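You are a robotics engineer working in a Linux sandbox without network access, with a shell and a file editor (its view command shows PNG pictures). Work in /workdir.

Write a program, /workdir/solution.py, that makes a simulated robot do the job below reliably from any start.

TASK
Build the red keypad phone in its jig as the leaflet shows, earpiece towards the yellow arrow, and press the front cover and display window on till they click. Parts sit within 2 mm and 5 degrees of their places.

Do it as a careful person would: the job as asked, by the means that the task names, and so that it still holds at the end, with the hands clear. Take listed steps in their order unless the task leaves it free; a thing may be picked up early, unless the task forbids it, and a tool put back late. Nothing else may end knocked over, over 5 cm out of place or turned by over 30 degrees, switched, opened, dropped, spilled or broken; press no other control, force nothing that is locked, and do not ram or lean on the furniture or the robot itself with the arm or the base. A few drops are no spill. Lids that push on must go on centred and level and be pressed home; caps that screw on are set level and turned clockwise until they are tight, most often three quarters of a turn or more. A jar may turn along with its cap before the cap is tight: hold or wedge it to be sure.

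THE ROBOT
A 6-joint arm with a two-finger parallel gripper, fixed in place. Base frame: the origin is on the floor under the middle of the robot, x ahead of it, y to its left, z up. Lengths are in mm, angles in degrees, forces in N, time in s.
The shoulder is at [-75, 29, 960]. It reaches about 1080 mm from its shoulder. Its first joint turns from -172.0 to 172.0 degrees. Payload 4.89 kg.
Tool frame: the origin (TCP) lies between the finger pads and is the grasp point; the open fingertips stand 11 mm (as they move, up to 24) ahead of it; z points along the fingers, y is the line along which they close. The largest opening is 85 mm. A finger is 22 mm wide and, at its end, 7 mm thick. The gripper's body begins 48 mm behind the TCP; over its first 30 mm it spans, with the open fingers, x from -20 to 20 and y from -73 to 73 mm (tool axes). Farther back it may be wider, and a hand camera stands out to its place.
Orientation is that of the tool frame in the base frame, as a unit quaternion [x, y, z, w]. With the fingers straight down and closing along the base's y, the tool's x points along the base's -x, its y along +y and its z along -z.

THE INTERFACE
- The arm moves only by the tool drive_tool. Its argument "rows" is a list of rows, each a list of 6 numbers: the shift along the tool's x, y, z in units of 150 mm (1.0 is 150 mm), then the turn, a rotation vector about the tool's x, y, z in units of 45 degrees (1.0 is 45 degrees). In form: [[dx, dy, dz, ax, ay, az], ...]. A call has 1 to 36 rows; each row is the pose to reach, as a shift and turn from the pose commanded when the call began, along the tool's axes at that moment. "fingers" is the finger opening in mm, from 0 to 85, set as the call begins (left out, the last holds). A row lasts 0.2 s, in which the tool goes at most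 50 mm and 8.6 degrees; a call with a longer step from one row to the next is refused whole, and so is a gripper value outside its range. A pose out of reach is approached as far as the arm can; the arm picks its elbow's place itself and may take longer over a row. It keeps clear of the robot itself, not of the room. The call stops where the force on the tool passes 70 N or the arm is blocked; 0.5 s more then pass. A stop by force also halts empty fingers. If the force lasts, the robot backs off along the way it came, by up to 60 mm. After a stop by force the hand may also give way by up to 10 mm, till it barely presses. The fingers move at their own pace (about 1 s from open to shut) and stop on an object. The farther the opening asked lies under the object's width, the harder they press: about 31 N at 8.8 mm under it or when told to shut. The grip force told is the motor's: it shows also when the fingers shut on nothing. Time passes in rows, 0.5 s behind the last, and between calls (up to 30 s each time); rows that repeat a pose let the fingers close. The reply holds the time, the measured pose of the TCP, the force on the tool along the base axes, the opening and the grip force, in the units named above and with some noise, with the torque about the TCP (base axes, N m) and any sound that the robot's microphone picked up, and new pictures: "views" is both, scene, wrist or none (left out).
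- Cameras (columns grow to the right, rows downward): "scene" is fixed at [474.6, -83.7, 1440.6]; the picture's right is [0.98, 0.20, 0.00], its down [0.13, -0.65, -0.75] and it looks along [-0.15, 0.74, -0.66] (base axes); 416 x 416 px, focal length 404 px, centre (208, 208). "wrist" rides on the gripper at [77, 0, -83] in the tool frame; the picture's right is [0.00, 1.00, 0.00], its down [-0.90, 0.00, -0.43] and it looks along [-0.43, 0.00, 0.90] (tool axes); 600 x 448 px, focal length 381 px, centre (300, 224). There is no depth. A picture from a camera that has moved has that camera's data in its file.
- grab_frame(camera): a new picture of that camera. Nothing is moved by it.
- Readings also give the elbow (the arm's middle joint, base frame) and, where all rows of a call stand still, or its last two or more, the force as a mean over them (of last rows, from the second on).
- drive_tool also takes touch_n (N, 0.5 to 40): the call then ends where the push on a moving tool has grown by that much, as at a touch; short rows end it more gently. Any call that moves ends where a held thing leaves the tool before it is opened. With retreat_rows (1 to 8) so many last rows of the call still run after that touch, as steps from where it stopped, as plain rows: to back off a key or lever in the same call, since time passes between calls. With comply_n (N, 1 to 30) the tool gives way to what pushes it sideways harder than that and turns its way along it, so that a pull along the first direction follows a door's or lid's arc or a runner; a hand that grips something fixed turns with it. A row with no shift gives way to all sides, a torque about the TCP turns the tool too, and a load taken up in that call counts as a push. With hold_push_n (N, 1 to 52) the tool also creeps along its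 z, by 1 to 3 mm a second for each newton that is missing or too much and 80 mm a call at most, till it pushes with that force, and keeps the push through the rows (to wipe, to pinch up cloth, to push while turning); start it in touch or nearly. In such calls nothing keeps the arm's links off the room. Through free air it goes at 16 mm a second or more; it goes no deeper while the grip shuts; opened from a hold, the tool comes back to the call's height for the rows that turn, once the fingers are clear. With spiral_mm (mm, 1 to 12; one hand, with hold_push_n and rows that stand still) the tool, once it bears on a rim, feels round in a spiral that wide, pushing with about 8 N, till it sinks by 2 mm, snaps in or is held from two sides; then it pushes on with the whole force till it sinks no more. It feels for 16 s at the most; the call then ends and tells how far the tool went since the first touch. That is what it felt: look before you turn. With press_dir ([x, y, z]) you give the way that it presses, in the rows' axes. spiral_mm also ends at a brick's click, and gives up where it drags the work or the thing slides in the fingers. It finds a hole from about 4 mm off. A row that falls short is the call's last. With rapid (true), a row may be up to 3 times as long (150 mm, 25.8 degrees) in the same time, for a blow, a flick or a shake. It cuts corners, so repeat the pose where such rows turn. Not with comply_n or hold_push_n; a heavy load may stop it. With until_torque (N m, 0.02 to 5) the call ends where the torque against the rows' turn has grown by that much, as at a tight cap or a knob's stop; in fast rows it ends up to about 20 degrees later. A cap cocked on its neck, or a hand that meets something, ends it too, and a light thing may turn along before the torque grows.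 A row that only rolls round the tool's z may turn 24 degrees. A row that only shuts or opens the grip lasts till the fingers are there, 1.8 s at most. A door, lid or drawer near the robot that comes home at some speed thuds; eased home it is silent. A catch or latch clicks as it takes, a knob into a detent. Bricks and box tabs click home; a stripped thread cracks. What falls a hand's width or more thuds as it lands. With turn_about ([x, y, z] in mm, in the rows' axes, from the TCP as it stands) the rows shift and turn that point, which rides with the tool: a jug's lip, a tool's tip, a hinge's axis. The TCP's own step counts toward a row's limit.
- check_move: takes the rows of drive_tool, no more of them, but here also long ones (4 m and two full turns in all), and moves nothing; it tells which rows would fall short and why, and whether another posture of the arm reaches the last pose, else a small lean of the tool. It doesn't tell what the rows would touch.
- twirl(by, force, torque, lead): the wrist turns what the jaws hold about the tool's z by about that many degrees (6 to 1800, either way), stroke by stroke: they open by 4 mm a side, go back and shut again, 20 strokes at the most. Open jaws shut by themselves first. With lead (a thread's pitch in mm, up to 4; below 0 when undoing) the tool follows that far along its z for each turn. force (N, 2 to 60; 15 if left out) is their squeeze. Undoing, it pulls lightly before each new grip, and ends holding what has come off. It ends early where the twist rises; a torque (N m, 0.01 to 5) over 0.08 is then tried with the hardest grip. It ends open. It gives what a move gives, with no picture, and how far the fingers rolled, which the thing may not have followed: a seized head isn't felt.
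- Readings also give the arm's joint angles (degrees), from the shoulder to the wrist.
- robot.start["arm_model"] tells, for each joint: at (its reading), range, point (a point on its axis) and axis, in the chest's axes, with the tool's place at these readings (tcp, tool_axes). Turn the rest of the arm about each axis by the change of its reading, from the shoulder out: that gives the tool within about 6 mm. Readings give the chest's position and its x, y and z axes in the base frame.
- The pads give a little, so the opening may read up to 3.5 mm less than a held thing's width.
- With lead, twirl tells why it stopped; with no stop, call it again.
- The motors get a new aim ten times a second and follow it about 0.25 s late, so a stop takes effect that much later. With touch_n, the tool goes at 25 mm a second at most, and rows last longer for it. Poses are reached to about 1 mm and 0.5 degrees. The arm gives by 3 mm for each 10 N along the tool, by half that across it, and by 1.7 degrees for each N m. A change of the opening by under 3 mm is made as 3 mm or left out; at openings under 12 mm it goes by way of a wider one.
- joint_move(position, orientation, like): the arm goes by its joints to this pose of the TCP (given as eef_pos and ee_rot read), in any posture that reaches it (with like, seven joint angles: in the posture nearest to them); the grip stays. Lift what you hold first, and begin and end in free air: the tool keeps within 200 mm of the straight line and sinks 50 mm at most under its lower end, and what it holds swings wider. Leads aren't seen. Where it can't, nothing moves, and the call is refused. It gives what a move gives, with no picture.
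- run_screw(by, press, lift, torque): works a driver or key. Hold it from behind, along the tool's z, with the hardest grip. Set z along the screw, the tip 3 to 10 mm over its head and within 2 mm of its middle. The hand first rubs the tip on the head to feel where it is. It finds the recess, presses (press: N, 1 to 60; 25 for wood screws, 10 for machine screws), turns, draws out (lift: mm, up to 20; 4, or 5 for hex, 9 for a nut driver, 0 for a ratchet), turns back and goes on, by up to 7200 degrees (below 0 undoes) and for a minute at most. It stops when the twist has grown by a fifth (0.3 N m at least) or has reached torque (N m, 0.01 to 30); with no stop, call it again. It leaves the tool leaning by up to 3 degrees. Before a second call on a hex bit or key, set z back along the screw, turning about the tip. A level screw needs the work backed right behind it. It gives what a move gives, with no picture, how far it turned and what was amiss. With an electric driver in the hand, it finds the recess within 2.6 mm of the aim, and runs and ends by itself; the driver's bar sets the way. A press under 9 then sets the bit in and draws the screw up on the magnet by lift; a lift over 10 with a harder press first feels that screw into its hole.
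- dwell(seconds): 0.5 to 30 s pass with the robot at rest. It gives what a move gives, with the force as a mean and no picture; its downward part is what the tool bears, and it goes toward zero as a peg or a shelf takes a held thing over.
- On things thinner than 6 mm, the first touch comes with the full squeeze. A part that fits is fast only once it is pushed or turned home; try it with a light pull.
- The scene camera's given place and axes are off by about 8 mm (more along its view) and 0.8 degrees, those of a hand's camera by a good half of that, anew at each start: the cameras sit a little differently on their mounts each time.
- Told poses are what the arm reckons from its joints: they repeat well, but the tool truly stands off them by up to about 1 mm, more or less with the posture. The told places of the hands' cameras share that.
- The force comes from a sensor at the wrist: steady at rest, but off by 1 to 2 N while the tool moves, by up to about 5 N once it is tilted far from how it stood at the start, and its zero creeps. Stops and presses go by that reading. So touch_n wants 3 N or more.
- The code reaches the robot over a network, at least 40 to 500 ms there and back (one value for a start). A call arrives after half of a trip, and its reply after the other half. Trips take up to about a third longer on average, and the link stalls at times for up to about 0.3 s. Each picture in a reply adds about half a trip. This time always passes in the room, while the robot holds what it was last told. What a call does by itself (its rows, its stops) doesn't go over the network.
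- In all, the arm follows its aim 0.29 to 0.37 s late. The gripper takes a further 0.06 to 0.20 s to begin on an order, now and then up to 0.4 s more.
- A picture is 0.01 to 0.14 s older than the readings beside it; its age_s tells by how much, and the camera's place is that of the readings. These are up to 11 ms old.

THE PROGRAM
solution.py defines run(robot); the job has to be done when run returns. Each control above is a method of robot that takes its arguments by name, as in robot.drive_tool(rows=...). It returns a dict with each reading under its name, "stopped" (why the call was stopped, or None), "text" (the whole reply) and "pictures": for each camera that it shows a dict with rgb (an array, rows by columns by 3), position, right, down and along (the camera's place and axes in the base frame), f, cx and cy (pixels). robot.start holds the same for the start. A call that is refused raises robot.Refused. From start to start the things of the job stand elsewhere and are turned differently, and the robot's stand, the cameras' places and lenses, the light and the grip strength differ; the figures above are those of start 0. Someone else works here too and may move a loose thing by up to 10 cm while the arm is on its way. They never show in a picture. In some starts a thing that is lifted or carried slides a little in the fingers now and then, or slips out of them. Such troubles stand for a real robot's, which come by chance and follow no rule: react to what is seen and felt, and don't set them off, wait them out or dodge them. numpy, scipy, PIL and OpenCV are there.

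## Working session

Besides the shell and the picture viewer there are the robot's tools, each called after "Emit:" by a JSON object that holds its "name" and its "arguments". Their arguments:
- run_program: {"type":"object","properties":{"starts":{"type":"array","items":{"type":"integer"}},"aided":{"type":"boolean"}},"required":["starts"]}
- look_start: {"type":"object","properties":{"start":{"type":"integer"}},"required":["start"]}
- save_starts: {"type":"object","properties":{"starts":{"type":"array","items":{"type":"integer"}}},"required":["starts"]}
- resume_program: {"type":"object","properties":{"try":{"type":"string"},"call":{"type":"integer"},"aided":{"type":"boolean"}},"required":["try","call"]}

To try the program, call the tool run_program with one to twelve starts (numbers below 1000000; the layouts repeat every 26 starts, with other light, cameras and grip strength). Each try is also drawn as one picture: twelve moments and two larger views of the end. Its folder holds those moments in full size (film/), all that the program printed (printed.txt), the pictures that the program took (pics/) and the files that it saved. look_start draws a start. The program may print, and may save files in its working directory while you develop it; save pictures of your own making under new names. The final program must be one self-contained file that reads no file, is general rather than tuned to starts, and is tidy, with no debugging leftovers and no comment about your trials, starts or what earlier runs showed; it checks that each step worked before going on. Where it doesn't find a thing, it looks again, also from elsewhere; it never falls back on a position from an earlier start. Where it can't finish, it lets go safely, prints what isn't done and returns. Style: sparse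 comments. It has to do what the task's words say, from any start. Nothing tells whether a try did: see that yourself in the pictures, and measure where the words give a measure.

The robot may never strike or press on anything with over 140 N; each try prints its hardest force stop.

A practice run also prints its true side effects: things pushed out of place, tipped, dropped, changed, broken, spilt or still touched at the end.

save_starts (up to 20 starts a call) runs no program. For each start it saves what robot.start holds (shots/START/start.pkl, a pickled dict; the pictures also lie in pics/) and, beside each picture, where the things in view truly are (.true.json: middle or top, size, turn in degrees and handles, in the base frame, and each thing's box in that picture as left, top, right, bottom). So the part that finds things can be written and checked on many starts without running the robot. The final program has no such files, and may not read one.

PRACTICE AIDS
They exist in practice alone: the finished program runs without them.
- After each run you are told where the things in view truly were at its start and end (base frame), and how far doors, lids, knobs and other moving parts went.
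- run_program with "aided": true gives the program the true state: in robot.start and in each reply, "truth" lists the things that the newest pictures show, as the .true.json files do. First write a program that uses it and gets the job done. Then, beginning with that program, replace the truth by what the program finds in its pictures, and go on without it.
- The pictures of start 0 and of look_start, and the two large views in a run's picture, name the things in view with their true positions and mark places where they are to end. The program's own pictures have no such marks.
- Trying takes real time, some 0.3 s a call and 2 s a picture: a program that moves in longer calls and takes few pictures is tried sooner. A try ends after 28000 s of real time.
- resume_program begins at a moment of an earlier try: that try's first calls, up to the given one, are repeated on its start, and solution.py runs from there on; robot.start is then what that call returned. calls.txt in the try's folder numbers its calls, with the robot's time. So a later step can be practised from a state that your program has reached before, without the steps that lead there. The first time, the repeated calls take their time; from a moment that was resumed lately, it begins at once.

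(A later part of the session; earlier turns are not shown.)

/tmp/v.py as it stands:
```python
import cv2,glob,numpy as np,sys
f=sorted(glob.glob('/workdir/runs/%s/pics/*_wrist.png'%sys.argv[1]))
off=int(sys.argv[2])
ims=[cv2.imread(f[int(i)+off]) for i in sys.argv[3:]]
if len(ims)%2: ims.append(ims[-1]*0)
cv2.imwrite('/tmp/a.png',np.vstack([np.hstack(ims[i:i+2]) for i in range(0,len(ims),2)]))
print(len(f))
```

```bash
cd /workdir; sed -n 280,485p dev/p4_job.py
```

```text
        pose = seen.pose
        if seen.support < 0.4 or seen.colour < 0.4:
            return 0.6 * quality(seen)
        usual = self.last is None or any(norm(pose[:3, 3] - where[:3, 3]) < 5
                                         for where in (self.origins[-1], self.seat_of(step)))
        if step.model not in OVERTURNED or usual and shape is step.model:
            return quality(seen)
        if not usual and self.buried(shape, pose):
            return 0.0
        doubt = 0.07 * sum(norm(pose[:3, 3] - miss[:3, 3]) < 10 for miss in self.misses)
        if shape is step.model:
            return quality(seen) - doubt - (0 if self.is_new(shape, pose) else 0.14)
        doubt += 0.03 + 0.003 * tilt_of(pose) + 0.001 * (shape.roll % 90)
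        return quality(seen) - doubt if self.is_new(shape, pose) else 0.0

    def best_fit(self, step, shape, guess, views, others):
        """The shape's best fit near a guess, with its merit."""
        def laid(pose, loose=shape.roll is None):
            slack = (30, 30, 4, 6, 6, 30) if loose else (30, 30, 2, 1, 1, 30)
            seen = fit(shape, pose, views, slack, others, 3 + shape.size.max() / 30)
            return self.merit(step, shape, seen), seen.pose

        def best(fits):
            return max(fits, key=lambda scored: scored[0])

        heights = self.jig[2, 3] + np.array((TABLE, TRAY, STAND, 5) + ((10, 16) if others else ()))
        fits = [laid(guess)]
        for z in sorted(heights, key=lambda z: abs(z - guess[2, 3])):
            fits += [laid(pose) for _, pose in search(shape, views[0], z, 1 + 2 * (shape.roll is not None),
                                                      guess[:3, 3], 30)]
            if best(fits)[0] > SURE:
                break
        else:
            start = best(fits)[1]
            fits += [laid(start @ turned_about(middle(shape, np.eye(4)), (*tilt, 0)), True)
                     for tilt in np.r_[disc(12, sides=4), disc(24, sides=8)]]
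        pose = best(fits)[1]
        return best(fits + [laid(pose), laid(pose @ frame(yaw=shape.period / 2))])

    def laid_out(self):
        """The yaw of a round part, which is kept as it was laid out, square to the key mat beside it."""
        return yaw_of((self.hits(KEYS, self.survey, (STAND,)) + [self.jig])[0] if self.last is None else self.last)

    def inspect(self, step, guess):
        """The shape that the part shows and its pose, from two close views of a place, if it is there."""
        model, others = step.model, []
        near = self.on_jig(guess, 15)
        square = yaw_of(self.jig) if near or model.period else self.laid_out()
        guess = nearest_alike(model, guess, square)
        yaw = yaw_of(self.jig) - 90 if near else yaw_of(guess) + step.turn
        if abs(wrap(yaw - self.facing(guess[:3, 3]))) > 100:
            yaw += 180
        distance = max(160 + 0.3 * model.size.max(), 0 if near else 188 + self.jig[2, 3] - guess[2, 3])
        views = [self.look_at(middle(model, guess), yaw, distance, aside=aside) for aside in (-42, 42)]
        if near:
            views = [self.registered(view, [(model, guess)]) for view in views]
            self.follow(step.onto, views, [(model, guess)])
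            others = self.things()
        self.close_views = views
        fits = {model: self.best_fit(step, model, guess, views, others)}
        if fits[model][0] < SURE and (self.changes or self.staged(guess)):
            for shape in OVERTURNED.get(model, ()):
                fits[shape] = self.best_fit(step, shape, guess, views, others)
        shape = max(fits, key=lambda shape: fits[shape][0])
        merit, pose = fits[shape]
        log('  inspect', ps(pose), 'q%.2f' % merit, place(inverse(self.jig), pose[:3, 3]), shape.roll, np.array([m for m, _ in fits.values()]))  #D
        if merit < 0.25:
            return None, None
        z = min(self.jig[2, 3] + np.array([TABLE, TRAY, STAND]), key=lambda z: abs(z - pose[2, 3]))
        if not near and abs(z - pose[2, 3]) < 1.6 and np.radians(tilt_of(pose)) * shape.size[:2].min() < 1.2:
            pose = fit(shape, level(pose, 0.6 * z + 0.4 * pose[2, 3]), views, (3, 3, 0.02, 0.05, 0.05, 3), reach=1).pose
        return shape, nearest_alike(shape, pose, square if shape is model or self.spot is None else yaw_of(self.spot))

    def locate(self, step, afresh):
        for guess in self.guesses(step.model, afresh):
            shape, pose = self.inspect(step, guess)
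            if shape:
                if self.last is None:
                    self.origins.append(pose)
                self.last = pose
                return shape, pose
        return None, None

    # ---- taking

    def can_work(self, tool):
        """Whether the arm reaches a pose and the air above it, with wrist and camera clear of the leaflet."""
        _, y, z = place(inverse(self.jig) @ tool, ((0, 0, -WRIST_TO_TCP), (95, 0, -65))).T
        clear = (y + (70, 0) < 110 + 0.7 * z).all()
        return clear and all(self.hand.reaches(shifted(tool, (0, 0, up))) for up in (0, 25))

    def can_take(self, pose, grasp):
        return self.can_work(pose @ grasp.tool)

    def final_grasps(self, step, shape):
        """The grasps with which a part can be put in its seat or, if it lies overturned, be turned over."""
        if shape is not step.model:
            return [grasp_at(90, (0, 0), 0.5, shape.size[0], TURN_FROM, True)]
        backs = (0, 12, 24) if shape.size[1] > 100 else (0,)
        grasps = [grasp_at(step.turn, np.add(step.aside, (0, -back)), step.tip - 0.1 * abs(lean), step.span, lean, True)
                  for lean in (0, -2, 2, -4, 4, -5, 5, -6, 6, -8, 8, -10, 10) for back in backs]
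        grasps = [grasp for grasp in grasps if self.can_take(self.seat_of(step), grasp)]
        if not grasps:
            raise Trouble('its seat is out of reach')
        return [grasp for grasp in grasps if abs(grasp.lean) <= max(4, abs(grasps[0].lean))]

    def other_grasps(self, step, shape):
        """Grasps that only serve to bring a part to a free spot, in one list for each width gripped."""
        size, tip = shape.size[:2], max(0.5, shape.size[2] / 2 - 2.5)
        if shape is step.model:
            size = size + step.span - size[int(step.turn % 180 == 0)]
            tip = step.tip if shape.size[2] > 7 else min(step.tip, 0.5)
        for across in (0, 90) if shape.period else range(0, 180, 15):
            along, span = size if across == 0 else size[::-1]
            limit = max(along / 2 + 7 if along < 30 else 0.35 * along, 10) if shape.period else 10
            if span < 60:
                tools = [tool_on_part(0, (0, 0), tip, span, lean) for lean in LEANS]
                moves = [frame(yaw=turn) @ frame(x) for turn in (across, across + 180)
                         for x in np.linspace(-limit, limit, 15 if shape.period else 9)]
                yield [Grasp(move @ tool, span, lean, False) for move in moves for tool, lean in zip(tools, LEANS)]

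    def rated(self, shape, pose, grasps, relief):
        """Grasps of one width, raised clear of what stands round the part, each with its merit."""
        span, tools = grasps[0].span, np.array([grasp.tool for grasp in grasps])
        ahead = tools[0, :3, :3] @ (0, 1, 0)
        across = np.cross(ahead, (0, 0, 1))
        half = abs(across @ shape.size) / 2 - 0.5 if shape.period else 1.5
        depths = np.arange(0.1, min(shape.size[2], 5), 0.2)
        section = np.linspace(-half, half, 2 * max(round(half / 1.5), 1) + 1)[:, None, None] * across
        section = place(pose, section + (shape.size[2] - depths)[:, None] * (0, 0, 1))
        tools = pose @ tools
        local = np.einsum('ncdk,nkj->ncdj', section - tools[:, None, None, :3, 3], tools[:, :3, :3])
        off_centre = np.abs(local[:, :, 0, 0].mean(1)) / max(half, 10)
        effort = 0.008 * np.abs([grasp.lean for grasp in grasps]) + 0.3 * off_centre

        def depth(rise):
            raised = local - (rise[:, None] * tools[:, 2, :3])[:, None, None]
            held = 0.2 * ((np.abs(raised[..., 0]) < 10.5) & (raised[..., 2] < finger_reach(span))).sum(2)
            return np.minimum(held[:, 2:], held[:, :-2]).max(1)

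        for play, tight in ((11, 0), (6, 0.05), (3, 0.2)):
            points = np.einsum('nij,mj->nmi', tools[:, :3, :3], finger_points(span, play)) + tools[:, None, :3, 3]
            rises = [(relief.under(points, margin) + 0.2 - points[..., 2]).max(1).clip(0) for margin in (1, 2.5)]
            deep, safe = map(depth, rises)
            low = points[..., 2] < points[..., 2].min(1, keepdims=True) + 3
            doubt = sum((relief.overlap(points, marks) * low).sum(1) for marks in self.blocked)
            merits = np.interp(deep, (0, 2, 3, 5), (-12, 1, 3.2, 3.6)) + 0.15 * safe.clip(0, 3) - effort - tight - doubt
            merits += grasps[0].final * np.where(rises[0] < 0.3, 1.2, 0.5)
            for grasp, rise, held, merit in zip(grasps, rises[0], deep, merits):
                tool = grasp.tool.copy()
                tool[:3, 3] += rise * pose[2, :3]
                yield grasp._replace(tool=tool, play=play, depth=held, merit=merit)

    def covered(self, grid, shape, pose):
        """Where the close views show a parts board, or anything else, on the table beside a part."""
        points = np.dstack([grid, np.full(grid.shape[:2], self.hand.table + 1)])
        votes = sum(view.visible(points.reshape(-1, 3), [(JIG, self.jig), (shape, pose)]).reshape(grid.shape[:2])
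                    * np.where(self.bare(view, points, 0.9), -1, 1) for view in self.close_views)
        return (votes > 0) & (np.abs(place(inverse(pose), points)[..., :2]) > shape.size[:2] / 2 + 1).any(-1)

    def relief_round(self, shape, pose):
        floor = pose[2, 3] - np.abs(pose[2, :2]) @ shape.size[:2] / 2
        low = floor < self.jig[2, 3] + STAND - 3
        relief = Relief(self.things(), pose[:3, 3], shape.size.max() / 2 + 35, floor if low else self.jig[2, 3] + TRAY)
        if floor < self.hand.table + 3:
            relief.lift(self.covered(relief.grid[..., :2], shape, pose), self.jig[2, 3] + TRAY + 0.3)
        return relief

    def best_grasp(self, step, shape, pose, final=True):
        """The grasp within reach that gets the best hold on a part where it lies."""
        ways, finals = list(self.other_grasps(step, shape)), self.final_grasps(step, shape)
        if final and shape is step.model:
            ways.append(finals)
        elif final and self.staged(pose) and not self.blocked and self.can_take(pose, finals[0]):
            ways = [finals]
        relief = self.relief_round(shape, pose)
        rated = [grasp for way in ways for grasp in self.rated(shape, pose, way, relief)]
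        for grasp in sorted(rated, key=lambda grasp: -grasp.merit):
            if self.can_take(pose, grasp):
                log('  grasp', twist(inverse(FINGERS_DOWN) @ grasp.tool)[:3], 'yaw', yaw_of(grasp.tool), *grasp[1:])  #D
                return grasp
        raise Trouble('it is out of reach')

    def fit_held(self, model, view, others, shift, turn, reach):
        """Fits the held part, with its slack given along and about the tool's axes."""
        axes = np.abs(self.held[:3, :3].T)
        return fit(model, view.tool @ self.held, [view], np.r_[axes @ shift, axes @ turn], others, reach)

    def take(self, model, pose, grasp):
        hand, others = self.hand, self.things() if self.on_jig(pose, 15) else []
        above = (0, 0, 19 - min(grasp.depth, 5))
        self.go(shifted(pose @ grasp.tool, above), fingers=grasp.span + grasp.play, rest=2)
        seen = fit(model, pose, [hand.look()], (3, 3, 0.05, 0.2, 0.2, 2), others, 2.5)
        log('  before', twist(inverse(pose) @ seen.pose), 's%.2f c%.2f v%.2f' % seen[1:4])  #D
        if seen.support < 0.35 or seen.colour < 0.2:
            self.misses.append(pose)
            raise Trouble('it is no longer where it was seen')
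        pose = seen.pose
        goal = pose @ grasp.tool
        hand.travel(shifted(goal, above), rest=0)
        touched = hand.lower(hand.pose[2, 3] - goal[2, 3], pace=2.5)
        for _ in range(0 if touched else 4):
            high = hand.pose[2, 3] - goal[2, 3]
            if -0.85 < high < 0.3:
                break
            hand.move(shifted(hand.aim, (0, 0, -0.6 * np.sign(high))), rest=1)
```

```bash
cd /workdir; cat dev/p3_hand.py; cat dev/v.py; python dev/v.py 042_start47:131 042_start47:132 042_start47:137 042_start47:148
```

```text
# ------------------------------------------------------------------ motion

FINGERS_DOWN = rigid(turn=(180, 0, 0))
ARM_SPAN, WRIST_ASIDE, WRIST_AHEAD, WRIST_TO_TCP, WRIST_RANGE = 809.0, 133.5, 100.0, 242.0, 168.0


class Trouble(Exception):
    """A step did not work."""


class Slip(Trouble):
    """The held part has left the fingers."""


def tool_pose(position, yaw, lean=0.0, roll=0.0):
    """Fingers down with the tool's x along yaw; a lean of 25 degrees points the camera straight down."""
    return frame(*position, yaw) @ FINGERS_DOWN @ rigid(turn=(roll, 0, 0)) @ rigid(turn=(0, lean, 0))


def turned_about(point, turn):
    return rigid(point, turn) @ rigid(-np.asarray(point))


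def tilt_and_yaw(tool):
    """A tool's orientation as a yaw followed by a tilt (rotation vector) about a level axis."""
    axis = np.cross((0, 0, -1), tool[:3, 2])
    tilt = axis / max(norm(axis), 1e-9) * (180 - tilt_of(tool))
    return tilt, yaw_of(rigid(turn=-tilt) @ tool)


class Hand:
    """Moves the tool through poses in the base frame and keeps track of what was commanded."""

    def __init__(self, robot):
        self.robot = robot
        self.mount = np.eye(4)
        self.holding = False
        self.table = -np.inf
        self.base = np.add(robot.start['arm_model']['point'][0], robot.start['chest position'])
        self.note(robot.start)
        self.aim = self.pose

    def note(self, reading):
        self.reading = reading
        self.pose = rigid(reading['eef_pos'], Rotation.from_quat(reading['ee_rot']).as_rotvec(degrees=True))
        self.opening = reading['width']

    def posture(self, pose):
        """For a pose: how far the arm must stretch, the last joint's angle, and the height of the forearm's end."""
        wrist = pose[:3, 3] - WRIST_TO_TCP * pose[:3, 2] - self.base
        bearing = np.arctan2(wrist[1], wrist[0]) - np.arcsin(min(1.0, WRIST_ASIDE / norm(wrist[:2])))
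        across = np.array([-np.sin(bearing), np.cos(bearing), 0])
        ahead = np.cross(pose[:3, 2], across)
        ahead /= norm(ahead)
        forearm = wrist - WRIST_ASIDE * across - WRIST_AHEAD * ahead
        roll = np.degrees(np.arctan2(ahead @ pose[:3, 1], -ahead @ pose[:3, 0]))
        return norm(forearm), roll, forearm[2] + self.base[2]

    def reaches(self, pose):
        stretch, wrist, height = self.posture(pose)
        return stretch < ARM_SPAN and abs(wrist) < WRIST_RANGE and height > self.table + 88

    def within_reach(self, pose, pivot=None):
        """The pose, swung about a point towards the robot as far as it takes to be reached."""
        pivot = place(pose, (0, 0, 22)) if pivot is None else pivot
        outward = (pivot - self.base) * (1, 1, 0)
        axis = np.cross(outward / norm(outward), (0, 0, 1))
        for swing in range(0, 50, 2):
            for spin in (0, 15, -15, 30, -30):
                swung = turned_about(pivot, swing * axis) @ turned_about(pivot, (0, 0, spin)) @ pose
                if self.reaches(swung):
                    return swung
                if self.posture(swung)[0] >= ARM_SPAN:
                    break
        raise Trouble('a place is out of reach')

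    def path(self, start, goal, pace):
        """Poses a row apart, eased at both ends, turning the way round that the wrist allows."""
        (tilt, yaw), (last_tilt, last_yaw) = tilt_and_yaw(start), tilt_and_yaw(goal)
        turn = wrap(last_yaw - yaw)
        turn += 360 * round((self.posture(start)[1] - self.posture(goal)[1] - turn) / 360)
        rows = max(norm(goal[:3, 3] - start[:3, 3]) / pace, np.hypot(turn, norm(last_tilt - tilt)) / 7.5)
        speed = np.ones(int(np.ceil(rows + 1e-9)))
        if len(speed) > 2:
            speed = np.r_[0.5, speed[1:], 0.5]
        return [rigid(start[:3, 3] + t * (goal[:3, 3] - start[:3, 3]), tilt + t * (last_tilt - tilt))
                @ tool_pose((0, 0, 0), yaw + t * turn) for t in np.cumsum(speed) / speed.sum()]

    def move(self, *goals, pace=40.0, rest=0, **options):
        """Goes through the goals in short rows; gives the reason if the arm was stopped."""
        poses = []
        for goal in goals:
            poses += self.path(poses[-1] if poses else self.aim, goal, pace)
        poses += poses[-1:] * rest
        while poses:
            part, poses = poses[:20], poses[20:]
            rows = [(twist(inverse(self.aim) @ p) / (150, 150, 150, 45, 45, 45)).tolist() for p in part]
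            self.note(self.robot.drive_tool(rows=rows, **options))
            line, self.aim = [self.aim] + part, part[-1]
            if self.reading['stopped']:
                line = np.array([p[:3, 3] for p in line])
                line = np.linspace(line[:-1], line[1:], 40).reshape(-1, 3)
                nearest = line[np.linalg.norm(line - self.pose[:3, 3], axis=1).argmin()]
                self.aim = shifted(self.aim, nearest - self.aim[:3, 3])
                self.resync(2.5, 1.0)
                if 'changed by' not in self.reading['stopped']: log('  stop:', self.reading['stopped'][:90], ps(self.pose), self.reading['ft_force'])  #D
            if self.holding and (self.reading['grip_force'] < 3 or 'left the tool' in (self.reading['stopped'] or '')):
                self.holding = False
                raise Slip('it slipped out of the fingers')
            if self.reading['stopped']:
                return self.reading['stopped']
        return None

    def resync(self, shift, turn, share=0.0):
        """Takes the measured pose as the commanded one where the two have come apart."""
        off = twist(inverse(self.aim) @ self.pose)
        apart = norm(off[:3]) > shift or norm(off[3:]) > turn
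        if apart: log('  resync', off)  #D
        self.aim = self.pose if apart else self.aim @ rigid(share * off[:3], share * off[3:])
        return apart

    def travel(self, *goals, rest=1, **options):
        """A move through free air that has to arrive."""
        for _ in range(3):
            stopped = self.move(*goals, rest=rest, **options)
            if stopped and 'left the tool' not in stopped:
                raise Trouble('the arm was stopped: ' + stopped)
            if not stopped and not self.resync(2.0, 0.8, 0.25):
                return
            goals = goals[-1:]
        if norm(self.pose[:3, 3] - goals[-1][:3, 3]) > 5:
            raise Trouble('the arm fell short of a pose')

    def rise(self, height, **options):
        self.travel(self.within_reach(shifted(self.aim, (0, 0, height))), **options)

    def lower(self, distance, force=3.5, pace=1.5):
        """Straight down by so much, or until a touch; tells whether it touched."""
        return self.move(shifted(self.aim, (0, 0, -distance)), pace=pace, rest=1, touch_n=force) is not None

    def grip(self, width):
        """Shuts the fingers on a part, once more if it yields; tells whether they hold it."""
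        self.move(self.aim, rest=1, fingers=width - 2.8)
        if width - 2.3 < self.opening < width - 1:
            self.move(self.aim, rest=1, fingers=max(width - 6, 0))
        self.holding = self.reading['grip_force'] > 4 and self.opening > width - 3
        return self.holding

    def let_go(self):
        self.holding = False
        self.move(self.aim, rest=1, fingers=min(self.opening + 4, 85))
        self.rise(16, pace=6)

    def look(self):
        picture = self.robot.grab_frame(camera='wrist')['pictures']['wrist']
        return View(picture, self.mount, self.opening)


import cv2,glob,numpy as np,sys,os
# dev/v.py RUN:p[:x:y:half] ...   (offset -1 for resumed runs is the caller's business)
ims=[]
for a in sys.argv[1:]:
    r,p,*c=a.split(':')
    f=sorted(glob.glob('/workdir/runs/%s/pics/*_wrist.png'%r),key=lambda s:int(os.path.basename(s).split('_')[0]))
    im=cv2.imread(f[int(p)])
    if c:
        x,y,h=map(int,c);im=cv2.getRectSubPix(im,(2*h,int(1.5*h)),(x,y))
    ims.append(cv2.resize(im,(480,358),interpolation=cv2.INTER_AREA if im.shape[1]>480 else cv2.INTER_CUBIC))
n=2 if len(ims)<=4 else 3
while len(ims)%n: ims.append(ims[-1]*0)
cv2.imwrite('/tmp/a.png',np.vstack([np.hstack(ims[i:i+n]) for i in range(0,len(ims),n)]))
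```

View /tmp/a.png

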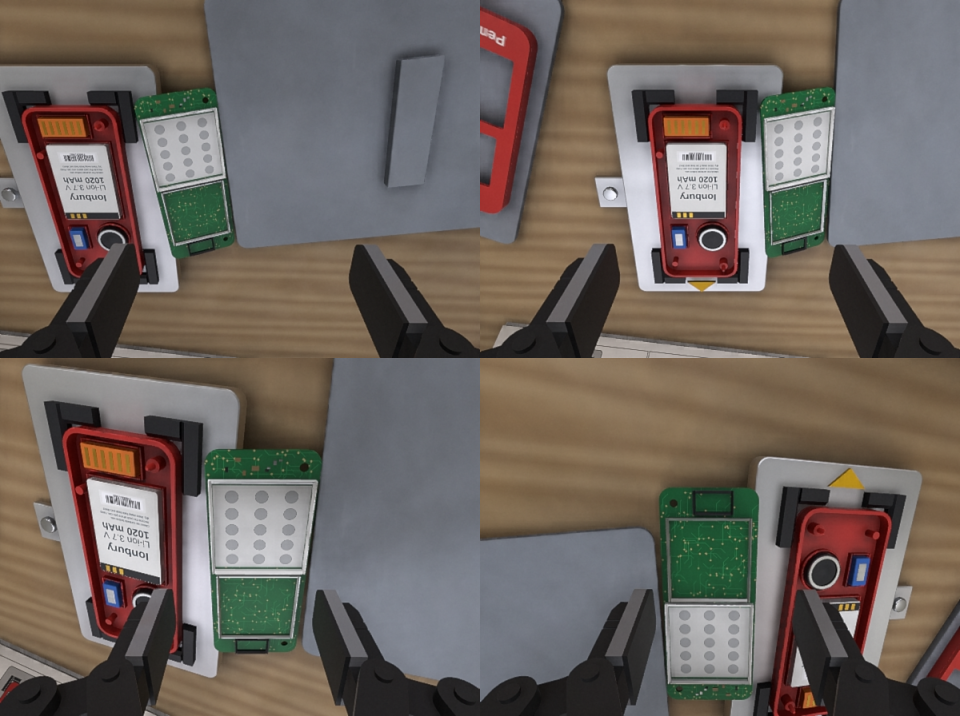

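```bash
cd /workdir; sed -n '/== circuit/,$p' runs/042_start50/log.txt | head -70; grep -n "def board_model" -A32 dev/p1_models.py; grep -n "def jig_model" -A25 dev/p1_models.py; grep -n "class Relief" -B22 -A50 dev/p*.py | cut -c1-170
```

```text
c346 p114 == circuit board
c346 p114   hits [(0.6, [-207.0, 3.0, -0.0]), (0.46, [-207.0, 5.0, -0.0]), (0.35, [-207.0, -43.0, -0.0]), (0.32, [-206.0, -42.0, -0.0]), (0.25, [-236.0, 29.0, -0.0])]
c350 p116   inspect [ 286.87  849.20  750.88 | -0.12  0.07  -44.24] q0.40 [-208.09    2.64   -0.4 ] None [0.4]
c350 p116   grasp [  0.     0.   -19.65] yaw -90.00 48 0 True 11 4.00 5.05
c352 p117   before [-0.05  0.01 -0.02 -0.2   0.04 -0.03] s0.71 c0.60 v0.91
c356 p117   at False high -0.81
c358 p118   gripped 48.10 17.10 [-0.13 -0.06 -0.58 -0.    0.07  0.3 ] s0.69 c0.56 v0.88
c359 p118   DROP [-19.64  -0.64  23.9    0.72   4.11   5.54]
circuit board: it slipped on purpose
c361 p118   TROUBLE [ 418.40  712.10  794.20 |  3.86  0.69 -129.30]
c367 p120     base [ 0.06  0.26 -0.1  -0.01  0.    0.  ] s0.59 c0.57 v0.94
c367 p120   inspect [ 391.59  742.15  745.50 | -0.94 -4.12  -36.21] q0.13 [-58.33   1.77  -5.61] None [0.13]
c375 p124   traces []
c377 p125   hits [(0.55, [-71.0, 4.0, -12.0]), (0.54, [-65.0, -0.0, -0.0]), (0.34, [-66.0, -43.0, -12.0]), (0.34, [-65.0, -48.0, -0.0]), (0.3, [-3.0, 16.0, -12.0])]
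c381 p127   inspect [ 383.54  747.01  745.98 | -0.20 -16.63  -44.40] q0.39 [-67.44  -0.53  -5.15] None [0.39]
c381 p127   grasp [  3.     0.04 -29.71] yaw -90.00 48 0 True 11 0.00 -11.50
c381 p127   drag [ 0.   15.    0.01] [ 382.73  747.82  773.99 |  0.00 -0.00  -45.30]
c384 p127   dragged [10.77 10.08  2.21] [-1.0, -0.9, 2.0]
c389 p129   inspect [ 394.35  757.72  745.97 | -0.36 -16.39  -45.12] q0.40 [-67.46  14.69  -5.15] None [0.4]
c389 p129   grasp [  2.93   0.07 -29.62] yaw -90.00 48 0 True 11 0.00 -11.50
c389 p129   drag [ -0.   -15.    -0.01] [ 393.57  758.54  773.98 |  0.00 -0.00  -45.30]
c392 p129   dragged [-10.97 -10.54   2.02] [0.3, 1.2, 1.6]
c397 p131   inspect [ 384.14  747.39  745.92 | -0.22 -16.38  -45.19] q0.41 [-67.3    0.17  -5.2 ] None [0.41]
c397 p131   grasp [  2.93   0.04 -29.63] yaw -90.00 48 0 True 11 0.00 -11.50
c399 p132   before [ 0.19 -0.31 -0.02 -0.04 -0.03 -0.06] s0.70 c0.59 v0.91
c401 p132   at False high -0.21
c402 p132   missed 45.10 0.00
circuit board: the fingers missed it
c402 p132   TROUBLE [ 380.40  751.50  775.30 | -16.57 -0.23 -135.25]
c408 p134   inspect [ 384.10  747.31  745.70 | -0.15 -16.35  -45.18] q0.38 [-67.27   0.07  -5.42] None [0.38]
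c408 p134   grasp [  2.96  24.03 -29.75] yaw -90.00 48 0 True 11 0.00 -11.62
c408 p134   drag [ 0.   15.    0.01] [ 383.31  748.11  773.72 |  0.00 -0.00  -45.30]
c411 p134   dragged [10.69 10.69  2.48] [-0.9, -0.5, 1.8]
c416 p136   inspect [ 394.59  757.72  745.94 | -0.37 -16.47  -45.17] q0.41 [-67.29  14.85  -5.17] None [0.41]
c416 p136   grasp [  3.08  -1.4  -30.37] yaw -90.00 48 4 True 11 0.00 -11.77
c418 p137   before [ 0.22  0.14 -0.02  0.07  0.01 -0.08] s0.66 c0.60 v0.91
c420 p137   at False high 0.23
c421 p137   missed 44.70 0.00
circuit board: the fingers missed it
c421 p137   TROUBLE [ 392.10  762.50  775.80 | -16.24 -3.93 -136.40]
c427 p139   inspect [ 394.44  757.62  746.39 | -0.46 -16.55  -45.18] q0.40 [-67.32  14.68  -4.72] None [0.4]
c427 p139   grasp [  2.88  25.56 -29.64] yaw -90.00 48 -4 True 11 0.00 -12.08
c427 p139   drag [15.   -0.    0.02] [ 394.75  757.35  777.73 |  0.00 -20.00  -45.30]
c434 p141   inspect [ 394.76  758.03  745.60 | -0.16 -16.29  -45.19] q0.41 [-67.39  15.19  -5.51] None [0.41]
c434 p141   grasp [  3.06  25.51 -30.44] yaw -90.00 48 -4 True 11 0.00 -12.12
c436 p142   before [ 0.31  0.02 -0.01 -0.03 -0.08 -0.05] s0.70 c0.57 v0.91
c438 p142   at False high -0.62
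c439 p142   missed 45.10 0.00
circuit board: the fingers missed it
c439 p142   TROUBLE [ 372.70  743.80  775.10 | -16.28  3.74 -134.16]
c445 p144   inspect [ 394.63  758.08  745.88 | -0.18 -16.30  -45.19] q0.40 [-67.51  15.14  -5.23] None [0.4]
c445 p144   grasp [  2.93 -23.77 -29.69] yaw 90.00 48.00 0 False 11 0.00 -12.12
c445 p144   drag [ -0.   -15.    -0.01] [ 393.85  758.89  773.90 |  0.00 -0.00  -45.30]
c448 p144   dragged [-10.75 -11.19   2.2 ] [0.8, 1.8, 2.0]
c453 p146   inspect [ 384.28  746.83  746.21 | -0.30 -16.67  -45.19] q0.41 [-66.8   -0.13  -4.92] None [0.41]
c453 p146   grasp [  3.    25.53 -29.98] yaw -90.00 48 -4 True 11 0.00 -11.96
c455 p147   before [ 0.51 -0.1  -0.04 -0.06 -0.02 -0.06] s0.69 c0.58 v0.90
c457 p147   at False high -0.04
c458 p147   missed 45.10 0.10
circuit board: the fingers missed it
c458 p147   TROUBLE [ 362.00  732.60  776.00 | -16.76  3.42 -134.19]
c464 p149   inspect [ 384.39  746.75  746.14 | -0.36 -16.70  -45.15] q0.37 [-66.67  -0.11  -4.98] None [0.37]
c464 p149   grasp [  3.06 -41.58 -29.86] yaw 90.00 48.00 0 False 11 0.00 -12.21
c464 p149   drag [15.   -0.    0.02] [ 384.69  746.49  777.48 |  0.00 -20.00  -45.30]
c471 p151   inspect [ 384.57  747.00  745.94 | -0.24 -16.52  -45.18] q0.43 [-66.71   0.19  -5.19] None [0.43]
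c471 p151   grasp [  3.03 -41.61 -29.86] yaw 90.00 48.00 0 False 11 0.00 -12.21
c473 p152   spot [   0. -140.  -12.    0.   -0.   90.] 0.01
c476 p153   before [-0.13 -0.04 -0.03  0.14 -0.12 -0.08] s0.66 c0.72 v0.92
c478 p153   at False high 0.21
c479 p153   missed 45.10 0.00
239:def board_model():
240-    m = Model('circuit board', (48, 119, 4))
241-    m.body(rect(48, 119, radius=6), 0, 1.5, 'green')
242-    m.patch(rect(45.7, 47.7, 0, -23.5), 2.5, 'white')
243-    for w, l, x, y, tint in ((42, 44, 0, -23.5, 'white'), (38, 40, 0, 23.5, 'silver'), (15.6, 8, 2.1, 52.4, 'dark')):
244-        m.fence(w + 3.7, l + 3.7, x, y, 1.5, 4, 1.5)
245-        m.wall(rect(w + 3.7, l + 3.7, x, y), 1.5, 4, np.subtract(COLOURS[tint], COLOURS['green']))
246-    m.patch(rect(19.3, 11.7, 2.1, 52.4), 4, None)
247-    for row in range(5):
248-        for x in (-13, 0, 13):
249-            m.edge(disc(3.05, x, -39.4 + 8.05 * row, 8), 1.6, (-1, -1, -1))
250-    return m.finish()
251-
252-
253-def display_model():
254-    m = Model('display', (38, 40, 4))
255-    m.body(rect(37.8, 39.9), 0, 4, 'silver', 0.05)
256-    m.patch(rect(34.9, 33.2, 0, 2.05), 4.15, 'glass', 'silver')
257-    m.patch(rect(23.9, 3.9, 0, -17.55), 4.15, 'orange', 'silver')
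258-    return m.finish()
259-
260-
261-def earpiece_model():
262-    m = Model('earpiece', (16, 8, 4), 180)
263-    m.body(rect(15.5, 7.8), 0, 4, 'silver', 0.15)
264-    m.patch(rect(11.9, 3.95), 4.25, 'dark', 'silver')
265-    return m.finish()
266-
267-
268-def keys_model():
269-    m = Model('key mat', (42, 44, 7.6))
270-    m.block(rect(41.4, 43.6), 0, 1.8)
271-    m.edge(rect(41.7, 43.8), 1.8)
159:def jig_model():
160-    m = Model('jig', (99, 169, 4))
161-    m.block(rect(99, 169), -12, -0.55)
162-    m.patch(rect(99, 169, radius=6), 0, 'white')
163-    m.edge(rect(99.3, 169.3, radius=6), -0.55)
164-    darker = np.subtract(COLOURS['dark'], COLOURS['white'])
165-    for sx in (-1, 1):
166-        m.block(rect(22, 24, sx * 60.5), -12, -9)
167-        m.block(disc(5, sx * 61.5, 0, 8), -9, -6)
168-        for sy in (-1, 1):
169-            for w, l, x, y in ((8, 30, 31.5, 56.5), (15.3, 8, 19.85, 67.5)):
170-                m.block(rect(w - 0.4, l - 0.4, sx * x, sy * y), 0, 2.5)
171-                m.patch(rect(w, l, sx * x, sy * y), 2, 'dark')
172-            m.block(rect(5.6, 29.8, sx * 32.6, sy * 56.5), 0, 4.7)
173-            m.block(rect(17.6, 5.6, sx * 21, sy * 68.6), 0, 4.7)
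174-            for z, line in ((0, ((35.4, 71.3), (12.2, 71.3), (12.2, 63.6), (27.6, 63.6), (27.6, 41.6),
175-                                 (35.4, 41.6), (35.4, 71.3))),
176-                            (4.7, ((29.8, 41.6), (35.4, 41.6), (35.4, 71.4), (12.2, 71.4), (12.2, 65.8)))):
177-                m.edge((np.array(line) * (sx, sy))[::sx * sy], z, darker, closed=False, rim=z > 0)
178-    m.patch(ARROW, 1.5, 'yellow')
179-    return m.finish()
180-
181-
182-def shell_model():
183-    m = Model('back shell', (54, 126, 8))
184-    m.patch(rect(54, 126, radius=9), 4, 'red')
dev/p1_models.py-348-
dev/p1_models.py-349-
dev/p1_models.py-350-def finger_model(opening):
dev/p1_models.py-351-    m = Model('fingers', (22, 85, 60))
dev/p1_models.py-352-    tip = finger_reach(opening)
dev/p1_models.py-353-    for s in (-1, 1):
dev/p1_models.py-354-        m.block(rect(22.6, 7.6, 0, s * (opening / 2 + 3.5)), tip - 38, tip)
dev/p1_models.py-355-        m.block(rect(18, 13, 0, s * (opening / 2 + 9)), tip - 40, tip - 9)
dev/p1_models.py-356-        m.block(rect(30, 26, 0, s * (opening / 2 + 13)), tip - 70, tip - 33)
dev/p1_models.py-357-        m.block(rect(40, 60, 0, s * (opening / 2 + 42)), tip - 90, tip - 45)
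dev/p1_models.py-358-    return m
dev/p1_models.py-359-
dev/p1_models.py-360-
dev/p1_models.py-361-def finger_points(span, play):
dev/p1_models.py-362-    """Points on the underside of fingers that stand so much wider than a part, in the tool's axes."""
dev/p1_models.py-363-    outer = (span + play) / 2 + 7
dev/p1_models.py-364-    outline = [(x, 0) for x in np.linspace(-11, 11, 13)] + list(product((-11, 11), (2, 4, 7, 10, 14)))
dev/p1_models.py-365-    points = [(x, y, up) for x, up in outline for y in np.linspace(span / 2 + 1.2, outer, 6)]
dev/p1_models.py-366-    points += [(x, outer + y, 9) for x in (-9, -3, 3, 9) for y in (3, 8)]
dev/p1_models.py-367-    return np.array([(x, side * y, finger_reach(span) - up) for x, y, up in points for side in (-1, 1)])
dev/p1_models.py-368-
dev/p1_models.py-369-
dev/p1_models.py:370:class Relief:
dev/p1_models.py-371-    """The heights of things round a place, on a level grid with two cells to the millimetre."""
dev/p1_models.py-372-
dev/p1_models.py-373-    def __init__(self, things, centre, reach, floor):
dev/p1_models.py-374-        self.corner = centre[:2] - reach
dev/p1_models.py-375-        steps = np.arange(0, 2 * reach, 0.5)
dev/p1_models.py-376-        self.grid = np.dstack(np.meshgrid(*(self.corner[:, None] + steps), floor))
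dev/p1_models.py-377-        self.heights = self.grid[..., 2].astype(np.float32)
dev/p1_models.py-378-        for model, pose in things:
dev/p1_models.py-379-            points = place(inverse(pose), self.grid)
dev/p1_models.py-380-            for normals, limits in model.blocks:
dev/p1_models.py-381-                under = (points @ normals[:-2].T < limits[:-2]).all(-1)
dev/p1_models.py-382-                self.heights[under] = np.maximum(self.heights[under], pose[2, 3] + limits[-2])
dev/p1_models.py-383-
dev/p1_models.py-384-    def lift(self, mask, height):
dev/p1_models.py-385-        """Raises the cells of a mask, without its specks and fringes, to a height."""
dev/p1_models.py-386-        mask = cv2.morphologyEx(mask.astype(np.uint8), cv2.MORPH_OPEN, np.ones((7, 7))) > 0
dev/p1_models.py-387-        self.heights[mask] = np.maximum(self.heights[mask], height)
dev/p1_models.py-388-
dev/p1_models.py-389-    def cells(self, points):
dev/p1_models.py-390-        cells = np.round(2 * (points[..., :2] - self.corner)).astype(int).clip(0, len(self.heights) - 1)
dev/p1_models.py-391-        return cells[..., 1], cells[..., 0]
dev/p1_models.py-392-
dev/p1_models.py-393-    def under(self, points, margin, values=None):
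dev/p1_models.py-394-        """The greatest height, or other value, within a margin of each point."""
dev/p1_models.py-395-        near = cv2.getStructuringElement(cv2.MORPH_ELLIPSE, (2 * round(2 * margin) + 1,) * 2)
dev/p1_models.py-396-        return cv2.dilate(self.heights if values is None else values, near)[self.cells(points)]
dev/p1_models.py-397-
dev/p1_models.py-398-    def overlap(self, points, marks):
dev/p1_models.py-399-        """For each point, whether it lies on one of the marks, as a share of all the marks."""
dev/p1_models.py-400-        values = np.zeros_like(self.heights)
dev/p1_models.py-401-        values[self.cells(marks)] = 1 / len(marks)
dev/p1_models.py-402-        return self.under(points, 1.5, values)
dev/p1_models.py-403-
dev/p1_models.py-404-
```

```bash
cd /workdir; grep -c "  drag " runs/04[0-9]_*/log.txt runs/039*/log.txt | grep -v ":0"; cat dev/t17.py dev/t18.py dev/multi.sh dev/x6.py dev/x5.py dev/dbg.py; ls runs | tail -12
```

```text
runs/041_start36/log.txt:1
runs/041_start41/log.txt:2
runs/041_start43/log.txt:1
runs/042_start36/log.txt:2
runs/042_start38/log.txt:3
runs/042_start46/log.txt:1
runs/042_start47/log.txt:14
runs/042_start50/log.txt:14
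runs/042_start52/log.txt:3
runs/039_start28/log.txt:3
runs/039_start29/log.txt:1
runs/039_start30/log.txt:1
runs/039_start32/log.txt:7
runs/039_start35/log.txt:2
__name__='x'
exec(open('/workdir/dev/t14.py').read())
import glob,json,re,sys
def views(run,ps_,mount):
    fs_=sorted(glob.glob(f'/workdir/runs/{run}/pics/*_wrist.png'),key=lambda s:int(s.split('/')[-1].split('_')[0]))
    out=[]
    for p in ps_:
        f=fs_[p];j=json.load(open(f[:-4]+'.json'));j['rgb']=cv2.imread(f)[...,::-1];out.append(View(j,mount,85))
    return out
ims=[]
for a in sys.argv[1:]:
    run,k,p=a.split(':');k=int(k);p=int(p)
    l=[l for l in open(f'/workdir/runs/{run}/log.txt') if f' p{p} ' in l and 'inspect' in l][0]
    x,y,z,rx,ry,yaw=map(float,l.split('[')[1].split(']')[0].replace('|','').split())
    job=mk(run,k);st=pickle.load(open(f'/workdir/runs/{run}/state{k}.pkl','rb'))
    job.close_views=views(run,(p-1,p),st['mount'])
    job.survey=views(run,[int(x.split()[1][1:]) for x in open(f'/workdir/runs/{run}/log.txt') if '== back' in x][0]+np.arange(1,4),st['mount']);job.hand.table=job.jig[2,3]-12
    roll=l.split(']')[2].split()[0]
    step=STEPS[k];shape=step.model if roll=='None' else [s for s in OVERTURNED[step.model] if s.roll==int(roll)][0]
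    pose=frame(x,y,z,yaw)@rigid(turn=(rx,ry,0))
    
    t=time.process_time();r=job.relief_round(shape,pose);print(a,time.process_time()-t)
    job.best_grasp(step,shape,pose);print()
    h=((r.heights-r.heights.min())*12).clip(0,255).astype(np.uint8)
    c=job.close_views[0].smooth_colours(r.grid+(0,0,3)).clip(0,255).astype(np.uint8)[...,::-1]
    ims.append(np.vstack([cv2.resize(c,(240,240)),cv2.resize(np.dstack([h]*3),(240,240))]))
while len(ims)%6: ims.append(ims[0]*0)
cv2.imwrite('/tmp/a.png',np.vstack([np.hstack(ims[i:i+6]) for i in range(0,len(ims),6)]))
_n=__name__;__name__='x'
exec(open('/workdir/dev/t14.py').read())
__name__=_n
import glob,json,re,sys,os
np.set_printoptions(precision=2,suppress=True,linewidth=200)
def views(run,ps_,mount):
    fs_=sorted(glob.glob(f'/workdir/runs/{run}/pics/*_wrist.png'),key=lambda s:int(s.split('/')[-1].split('_')[0]))
    out=[]
    for p in ps_:
        f=fs_[p];j=json.load(open(f[:-4]+'.json'));j['rgb']=cv2.imread(f)[...,::-1];out.append(View(j,mount,85))
    return out
def draw(view,shape,pose,others=(),h=30,k=5):
    c=view.project(middle(shape,pose));c=np.round(c)
    im=cv2.resize(cv2.getRectSubPix(view.rgb[...,::-1].astype(np.uint8),(2*h+1,2*h+1),tuple(c)),None,fx=k,fy=k,interpolation=cv2.INTER_CUBIC)
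    shown,w=clear_edges(shape,pose,view,list(others))
    for e in view.project(place(pose,shape.ends[shown])):
        q=((e-c+h+.5)*k-.5)*16
        cv2.line(im,tuple(q[0].astype(int)),tuple(q[1].astype(int)),(0,255,255),1,cv2.LINE_AA,4)
    return im
def setup(run,k,p):
    job=mk(run,k);st=pickle.load(open(f'/workdir/runs/{run}/state{k}.pkl','rb'));job.hand.table=job.jig[2,3]-12
    return job,views(run,(p-1,p),st['mount'])
#!/bin/bash
# dev/multi.sh exp.py RUN:STEP:CALL ...   one solution that serves several resumes (chosen by the robot's time)
cd /workdir
cat dev/p[1-9]_*.py dev/dbg.py $1 > solution.py; shift
python - "$@" >> solution.py <<'P'
import sys
c=[]
for a in sys.argv[1:]:
    r,k,n=a.split(':')
    t=[float(l.split()[1]) for l in open(f'/workdir/runs/{r}/calls.txt') if l.split()[0]==n][0]
    c.append((t,r,int(k)))
print(f'''def run(robot):
    global RUN
    _,r,k=min({c},key=lambda c:abs(c[0]-robot.start['time_s']))
    RUN=r;go(restore(robot,'/workdir/runs/%s/state%d.pkl'%(r,k)),k)''')
P
tail -3 solution.py
def go(job,k):
    import glob,json,re
    d='/workdir/runs/'+RUN
    p=[int(l.split()[1][1:]) for l in open(d+'/log.txt') if '== '+STEPS[k].model.name in l][0]
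    fs_=sorted(glob.glob(d+'/pics/*_wrist.png'),key=lambda s:int(s.split('/')[-1].split('_')[0]))
    old=[]
    for f in fs_[p+1:p+(5 if int(RUN[:3])>41 else 4)]:
        j=json.load(open(f[:-4]+'.json'));j['rgb']=cv2.imread(f)[...,::-1];old.append(View(j,job.hand.mount,85))
    l=[l for l in open(d+'/log.txt').read().split('== '+STEPS[k].model.name+'\n')[1].split('\n') if 'inspect' in l][0]
    job.origins=[frame(*map(float,l.split('[')[1].split('|')[0].split()))]
    real=job.guesses; job.hand.holding=False; job.hand.aim=job.hand.pose; job.hand.rise(30)
    where=level(job.hand.pose,job.jig[2,3])
    def first(model,afresh):
        job.guesses=real; job.last=where
        if model in OVERTURNED: job.before=old
        return real(model,afresh)
    job.guesses=first
    for step in STEPS[k:k+N]:
        try: job.fit_part(step)
        except Trouble as t: print('FAILED',t); return
    print('done')
N=1
_put = Job.put_in
_R = {}
def put(self, step):
    if 'rng' not in _R: _R['rng'] = np.random.default_rng(int(self.robot.start['pictures']['scene']['rgb'].astype(np.int64).sum()) if 'pictures' in self.robot.start and 'scene' in self.robot.start['pictures'] else 0)
    rng = _R['rng']
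    if step.model.name in _R or rng.random() > CHANCE.get(step.model.name, 0.5):
        _R[step.model.name] = 1
        return _put(self, step)
    _R[step.model.name] = 1
    hand = self.hand
    seat, now = self.seat_of(step), hand.pose @ self.held
    way = (now - seat)[:3, 3] * (1, 1, 0)
    d = min(rng.uniform(0, 30) if rng.random() < 0.6 else rng.uniform(30, 110), norm(way))
    goal = shifted(seat, way / max(norm(way), 1) * d + np.r_[rng.uniform(-3, 3, 2), 0])
    goal[2, 3] = max(self.jig[2, 3] + 20, seat[2, 3] + step.hover + 7) + 2
    t = 500 / step.model.size.max()
    goal = goal @ rigid(turn=(*rng.uniform(-1, 1, 2) * min(t, 20), rng.uniform(-8, 8)))
    goal = hand.within_reach(goal @ inverse(self.held), goal[:3, 3]) @ self.held
    log('  DROP', twist(inverse(self.jig) @ goal))
    self.carry(goal)
    hand.holding = False
    hand.move(hand.aim, rest=1, fingers=hand.opening + 4)
    raise Slip('it slipped on purpose')
Job.put_in = put
CHANCE = {'aerial block': 1, 'loudspeaker': 1, 'shaker motor': 1, 'earpiece': 1}
import pickle as _pk, time as _time
np.set_printoptions(precision=2, suppress=True, linewidth=220)
def ps(p): return '[%7.2f %7.2f %7.2f | %5.2f %5.2f %7.2f]'%(*p[:3,3],np.degrees(np.arcsin(p[2,1])),-np.degrees(np.arcsin(p[2,0])),yaw_of(p))
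def fs(f): return ps(f.pose)+' s%.2f c%.2f v%.2f'%f[1:4]
_N=[0,0]
_print=print
def log(*a):
    with open('log.txt','a') as f: _print('c%d p%d'%tuple(_N),*[('%.2f'%x if isinstance(x,float) else x) for x in a],file=f)
def print(*a):
    _print(*a)
    with open('log.txt','a') as f: _print(*a,file=f)
def sounds(h): return [l for l in h.reading['text'].split('\n') if not l.startswith(('time_s','eef_pos','ee_rot','ft_force','torque','width','grip_force','joint','elbow','chest','mean force'))]
class _Count:
    def __init__(s,r): s._r=r; s.start=r.start; s.Refused=r.Refused; s.w=85
    def __getattr__(s,k):
        f=getattr(s._r,k)
        def g(**a):
            out=f(**a);_N[0]+=1
            s.w=out.get('width',s.w)
            if out.get('pictures'): _N[1]+=1; _W.append(s.w)
            t=[l for l in out['text'].split('\n') if 'sound' in l.lower() or 'heard' in l.lower()]
            if t: log('   SOUND',t)
            return out
        return g
_W=[]
_run=run
def run(robot):
    t=_time.process_time()
    try: _run(_Count(robot))
    finally:
        log('cpu',_time.process_time()-t); _pk.dump(_W,open('widths.pkl','wb'))

def dump(job,step):
    if job.robot.start['time_s']>0: return
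    _pk.dump(dict(call=_N[0],mount=job.hand.mount,jig=job.jig,built={m.name:p for m,p in job.built.items()},aim=job.hand.aim,
        survey=[{k:(v.astype(np.uint8) if k=='rgb' else v) for k,v in x.__dict__.items() if k!='fingers'} for x in job.survey],
        arm=job.robot.start['arm_model'],chest=job.robot.start['chest position'],reading={k:v for k,v in job.hand.reading.items() if k!='pictures'}),
        open('state%d.pkl'%[s.model.name for s in STEPS].index(step.model.name),'wb'))
def restore(robot,path):
    st=_pk.load(open(path,'rb'));robot=_Count(robot)
    robot.start={**st['reading'],**robot.start,'arm_model':st['arm'],'chest position':st['chest']}
    job=Job(robot);job.hand.mount=st['mount'];job.jig=st['jig'];job.hand.aim=st['aim'];job.hand.table=job.jig[2,3]+TABLE;job.hand.resync(1.5,.6)
    names={s.model.name:s.model for s in STEPS};job.built={names[k]:p for k,p in st['built'].items()}
    for d in st['survey']:
        v=View.__new__(View);v.__dict__.update(d);v.rgb=v.rgb.astype(np.float32);v.fingers=[finger_model(85)];job.survey.append(v)
    return job
041_start42
041_start43
041_start44
041_start45
042_start36
042_start38
042_start46
042_start47
042_start49
042_start50
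042_start51
042_start52
```

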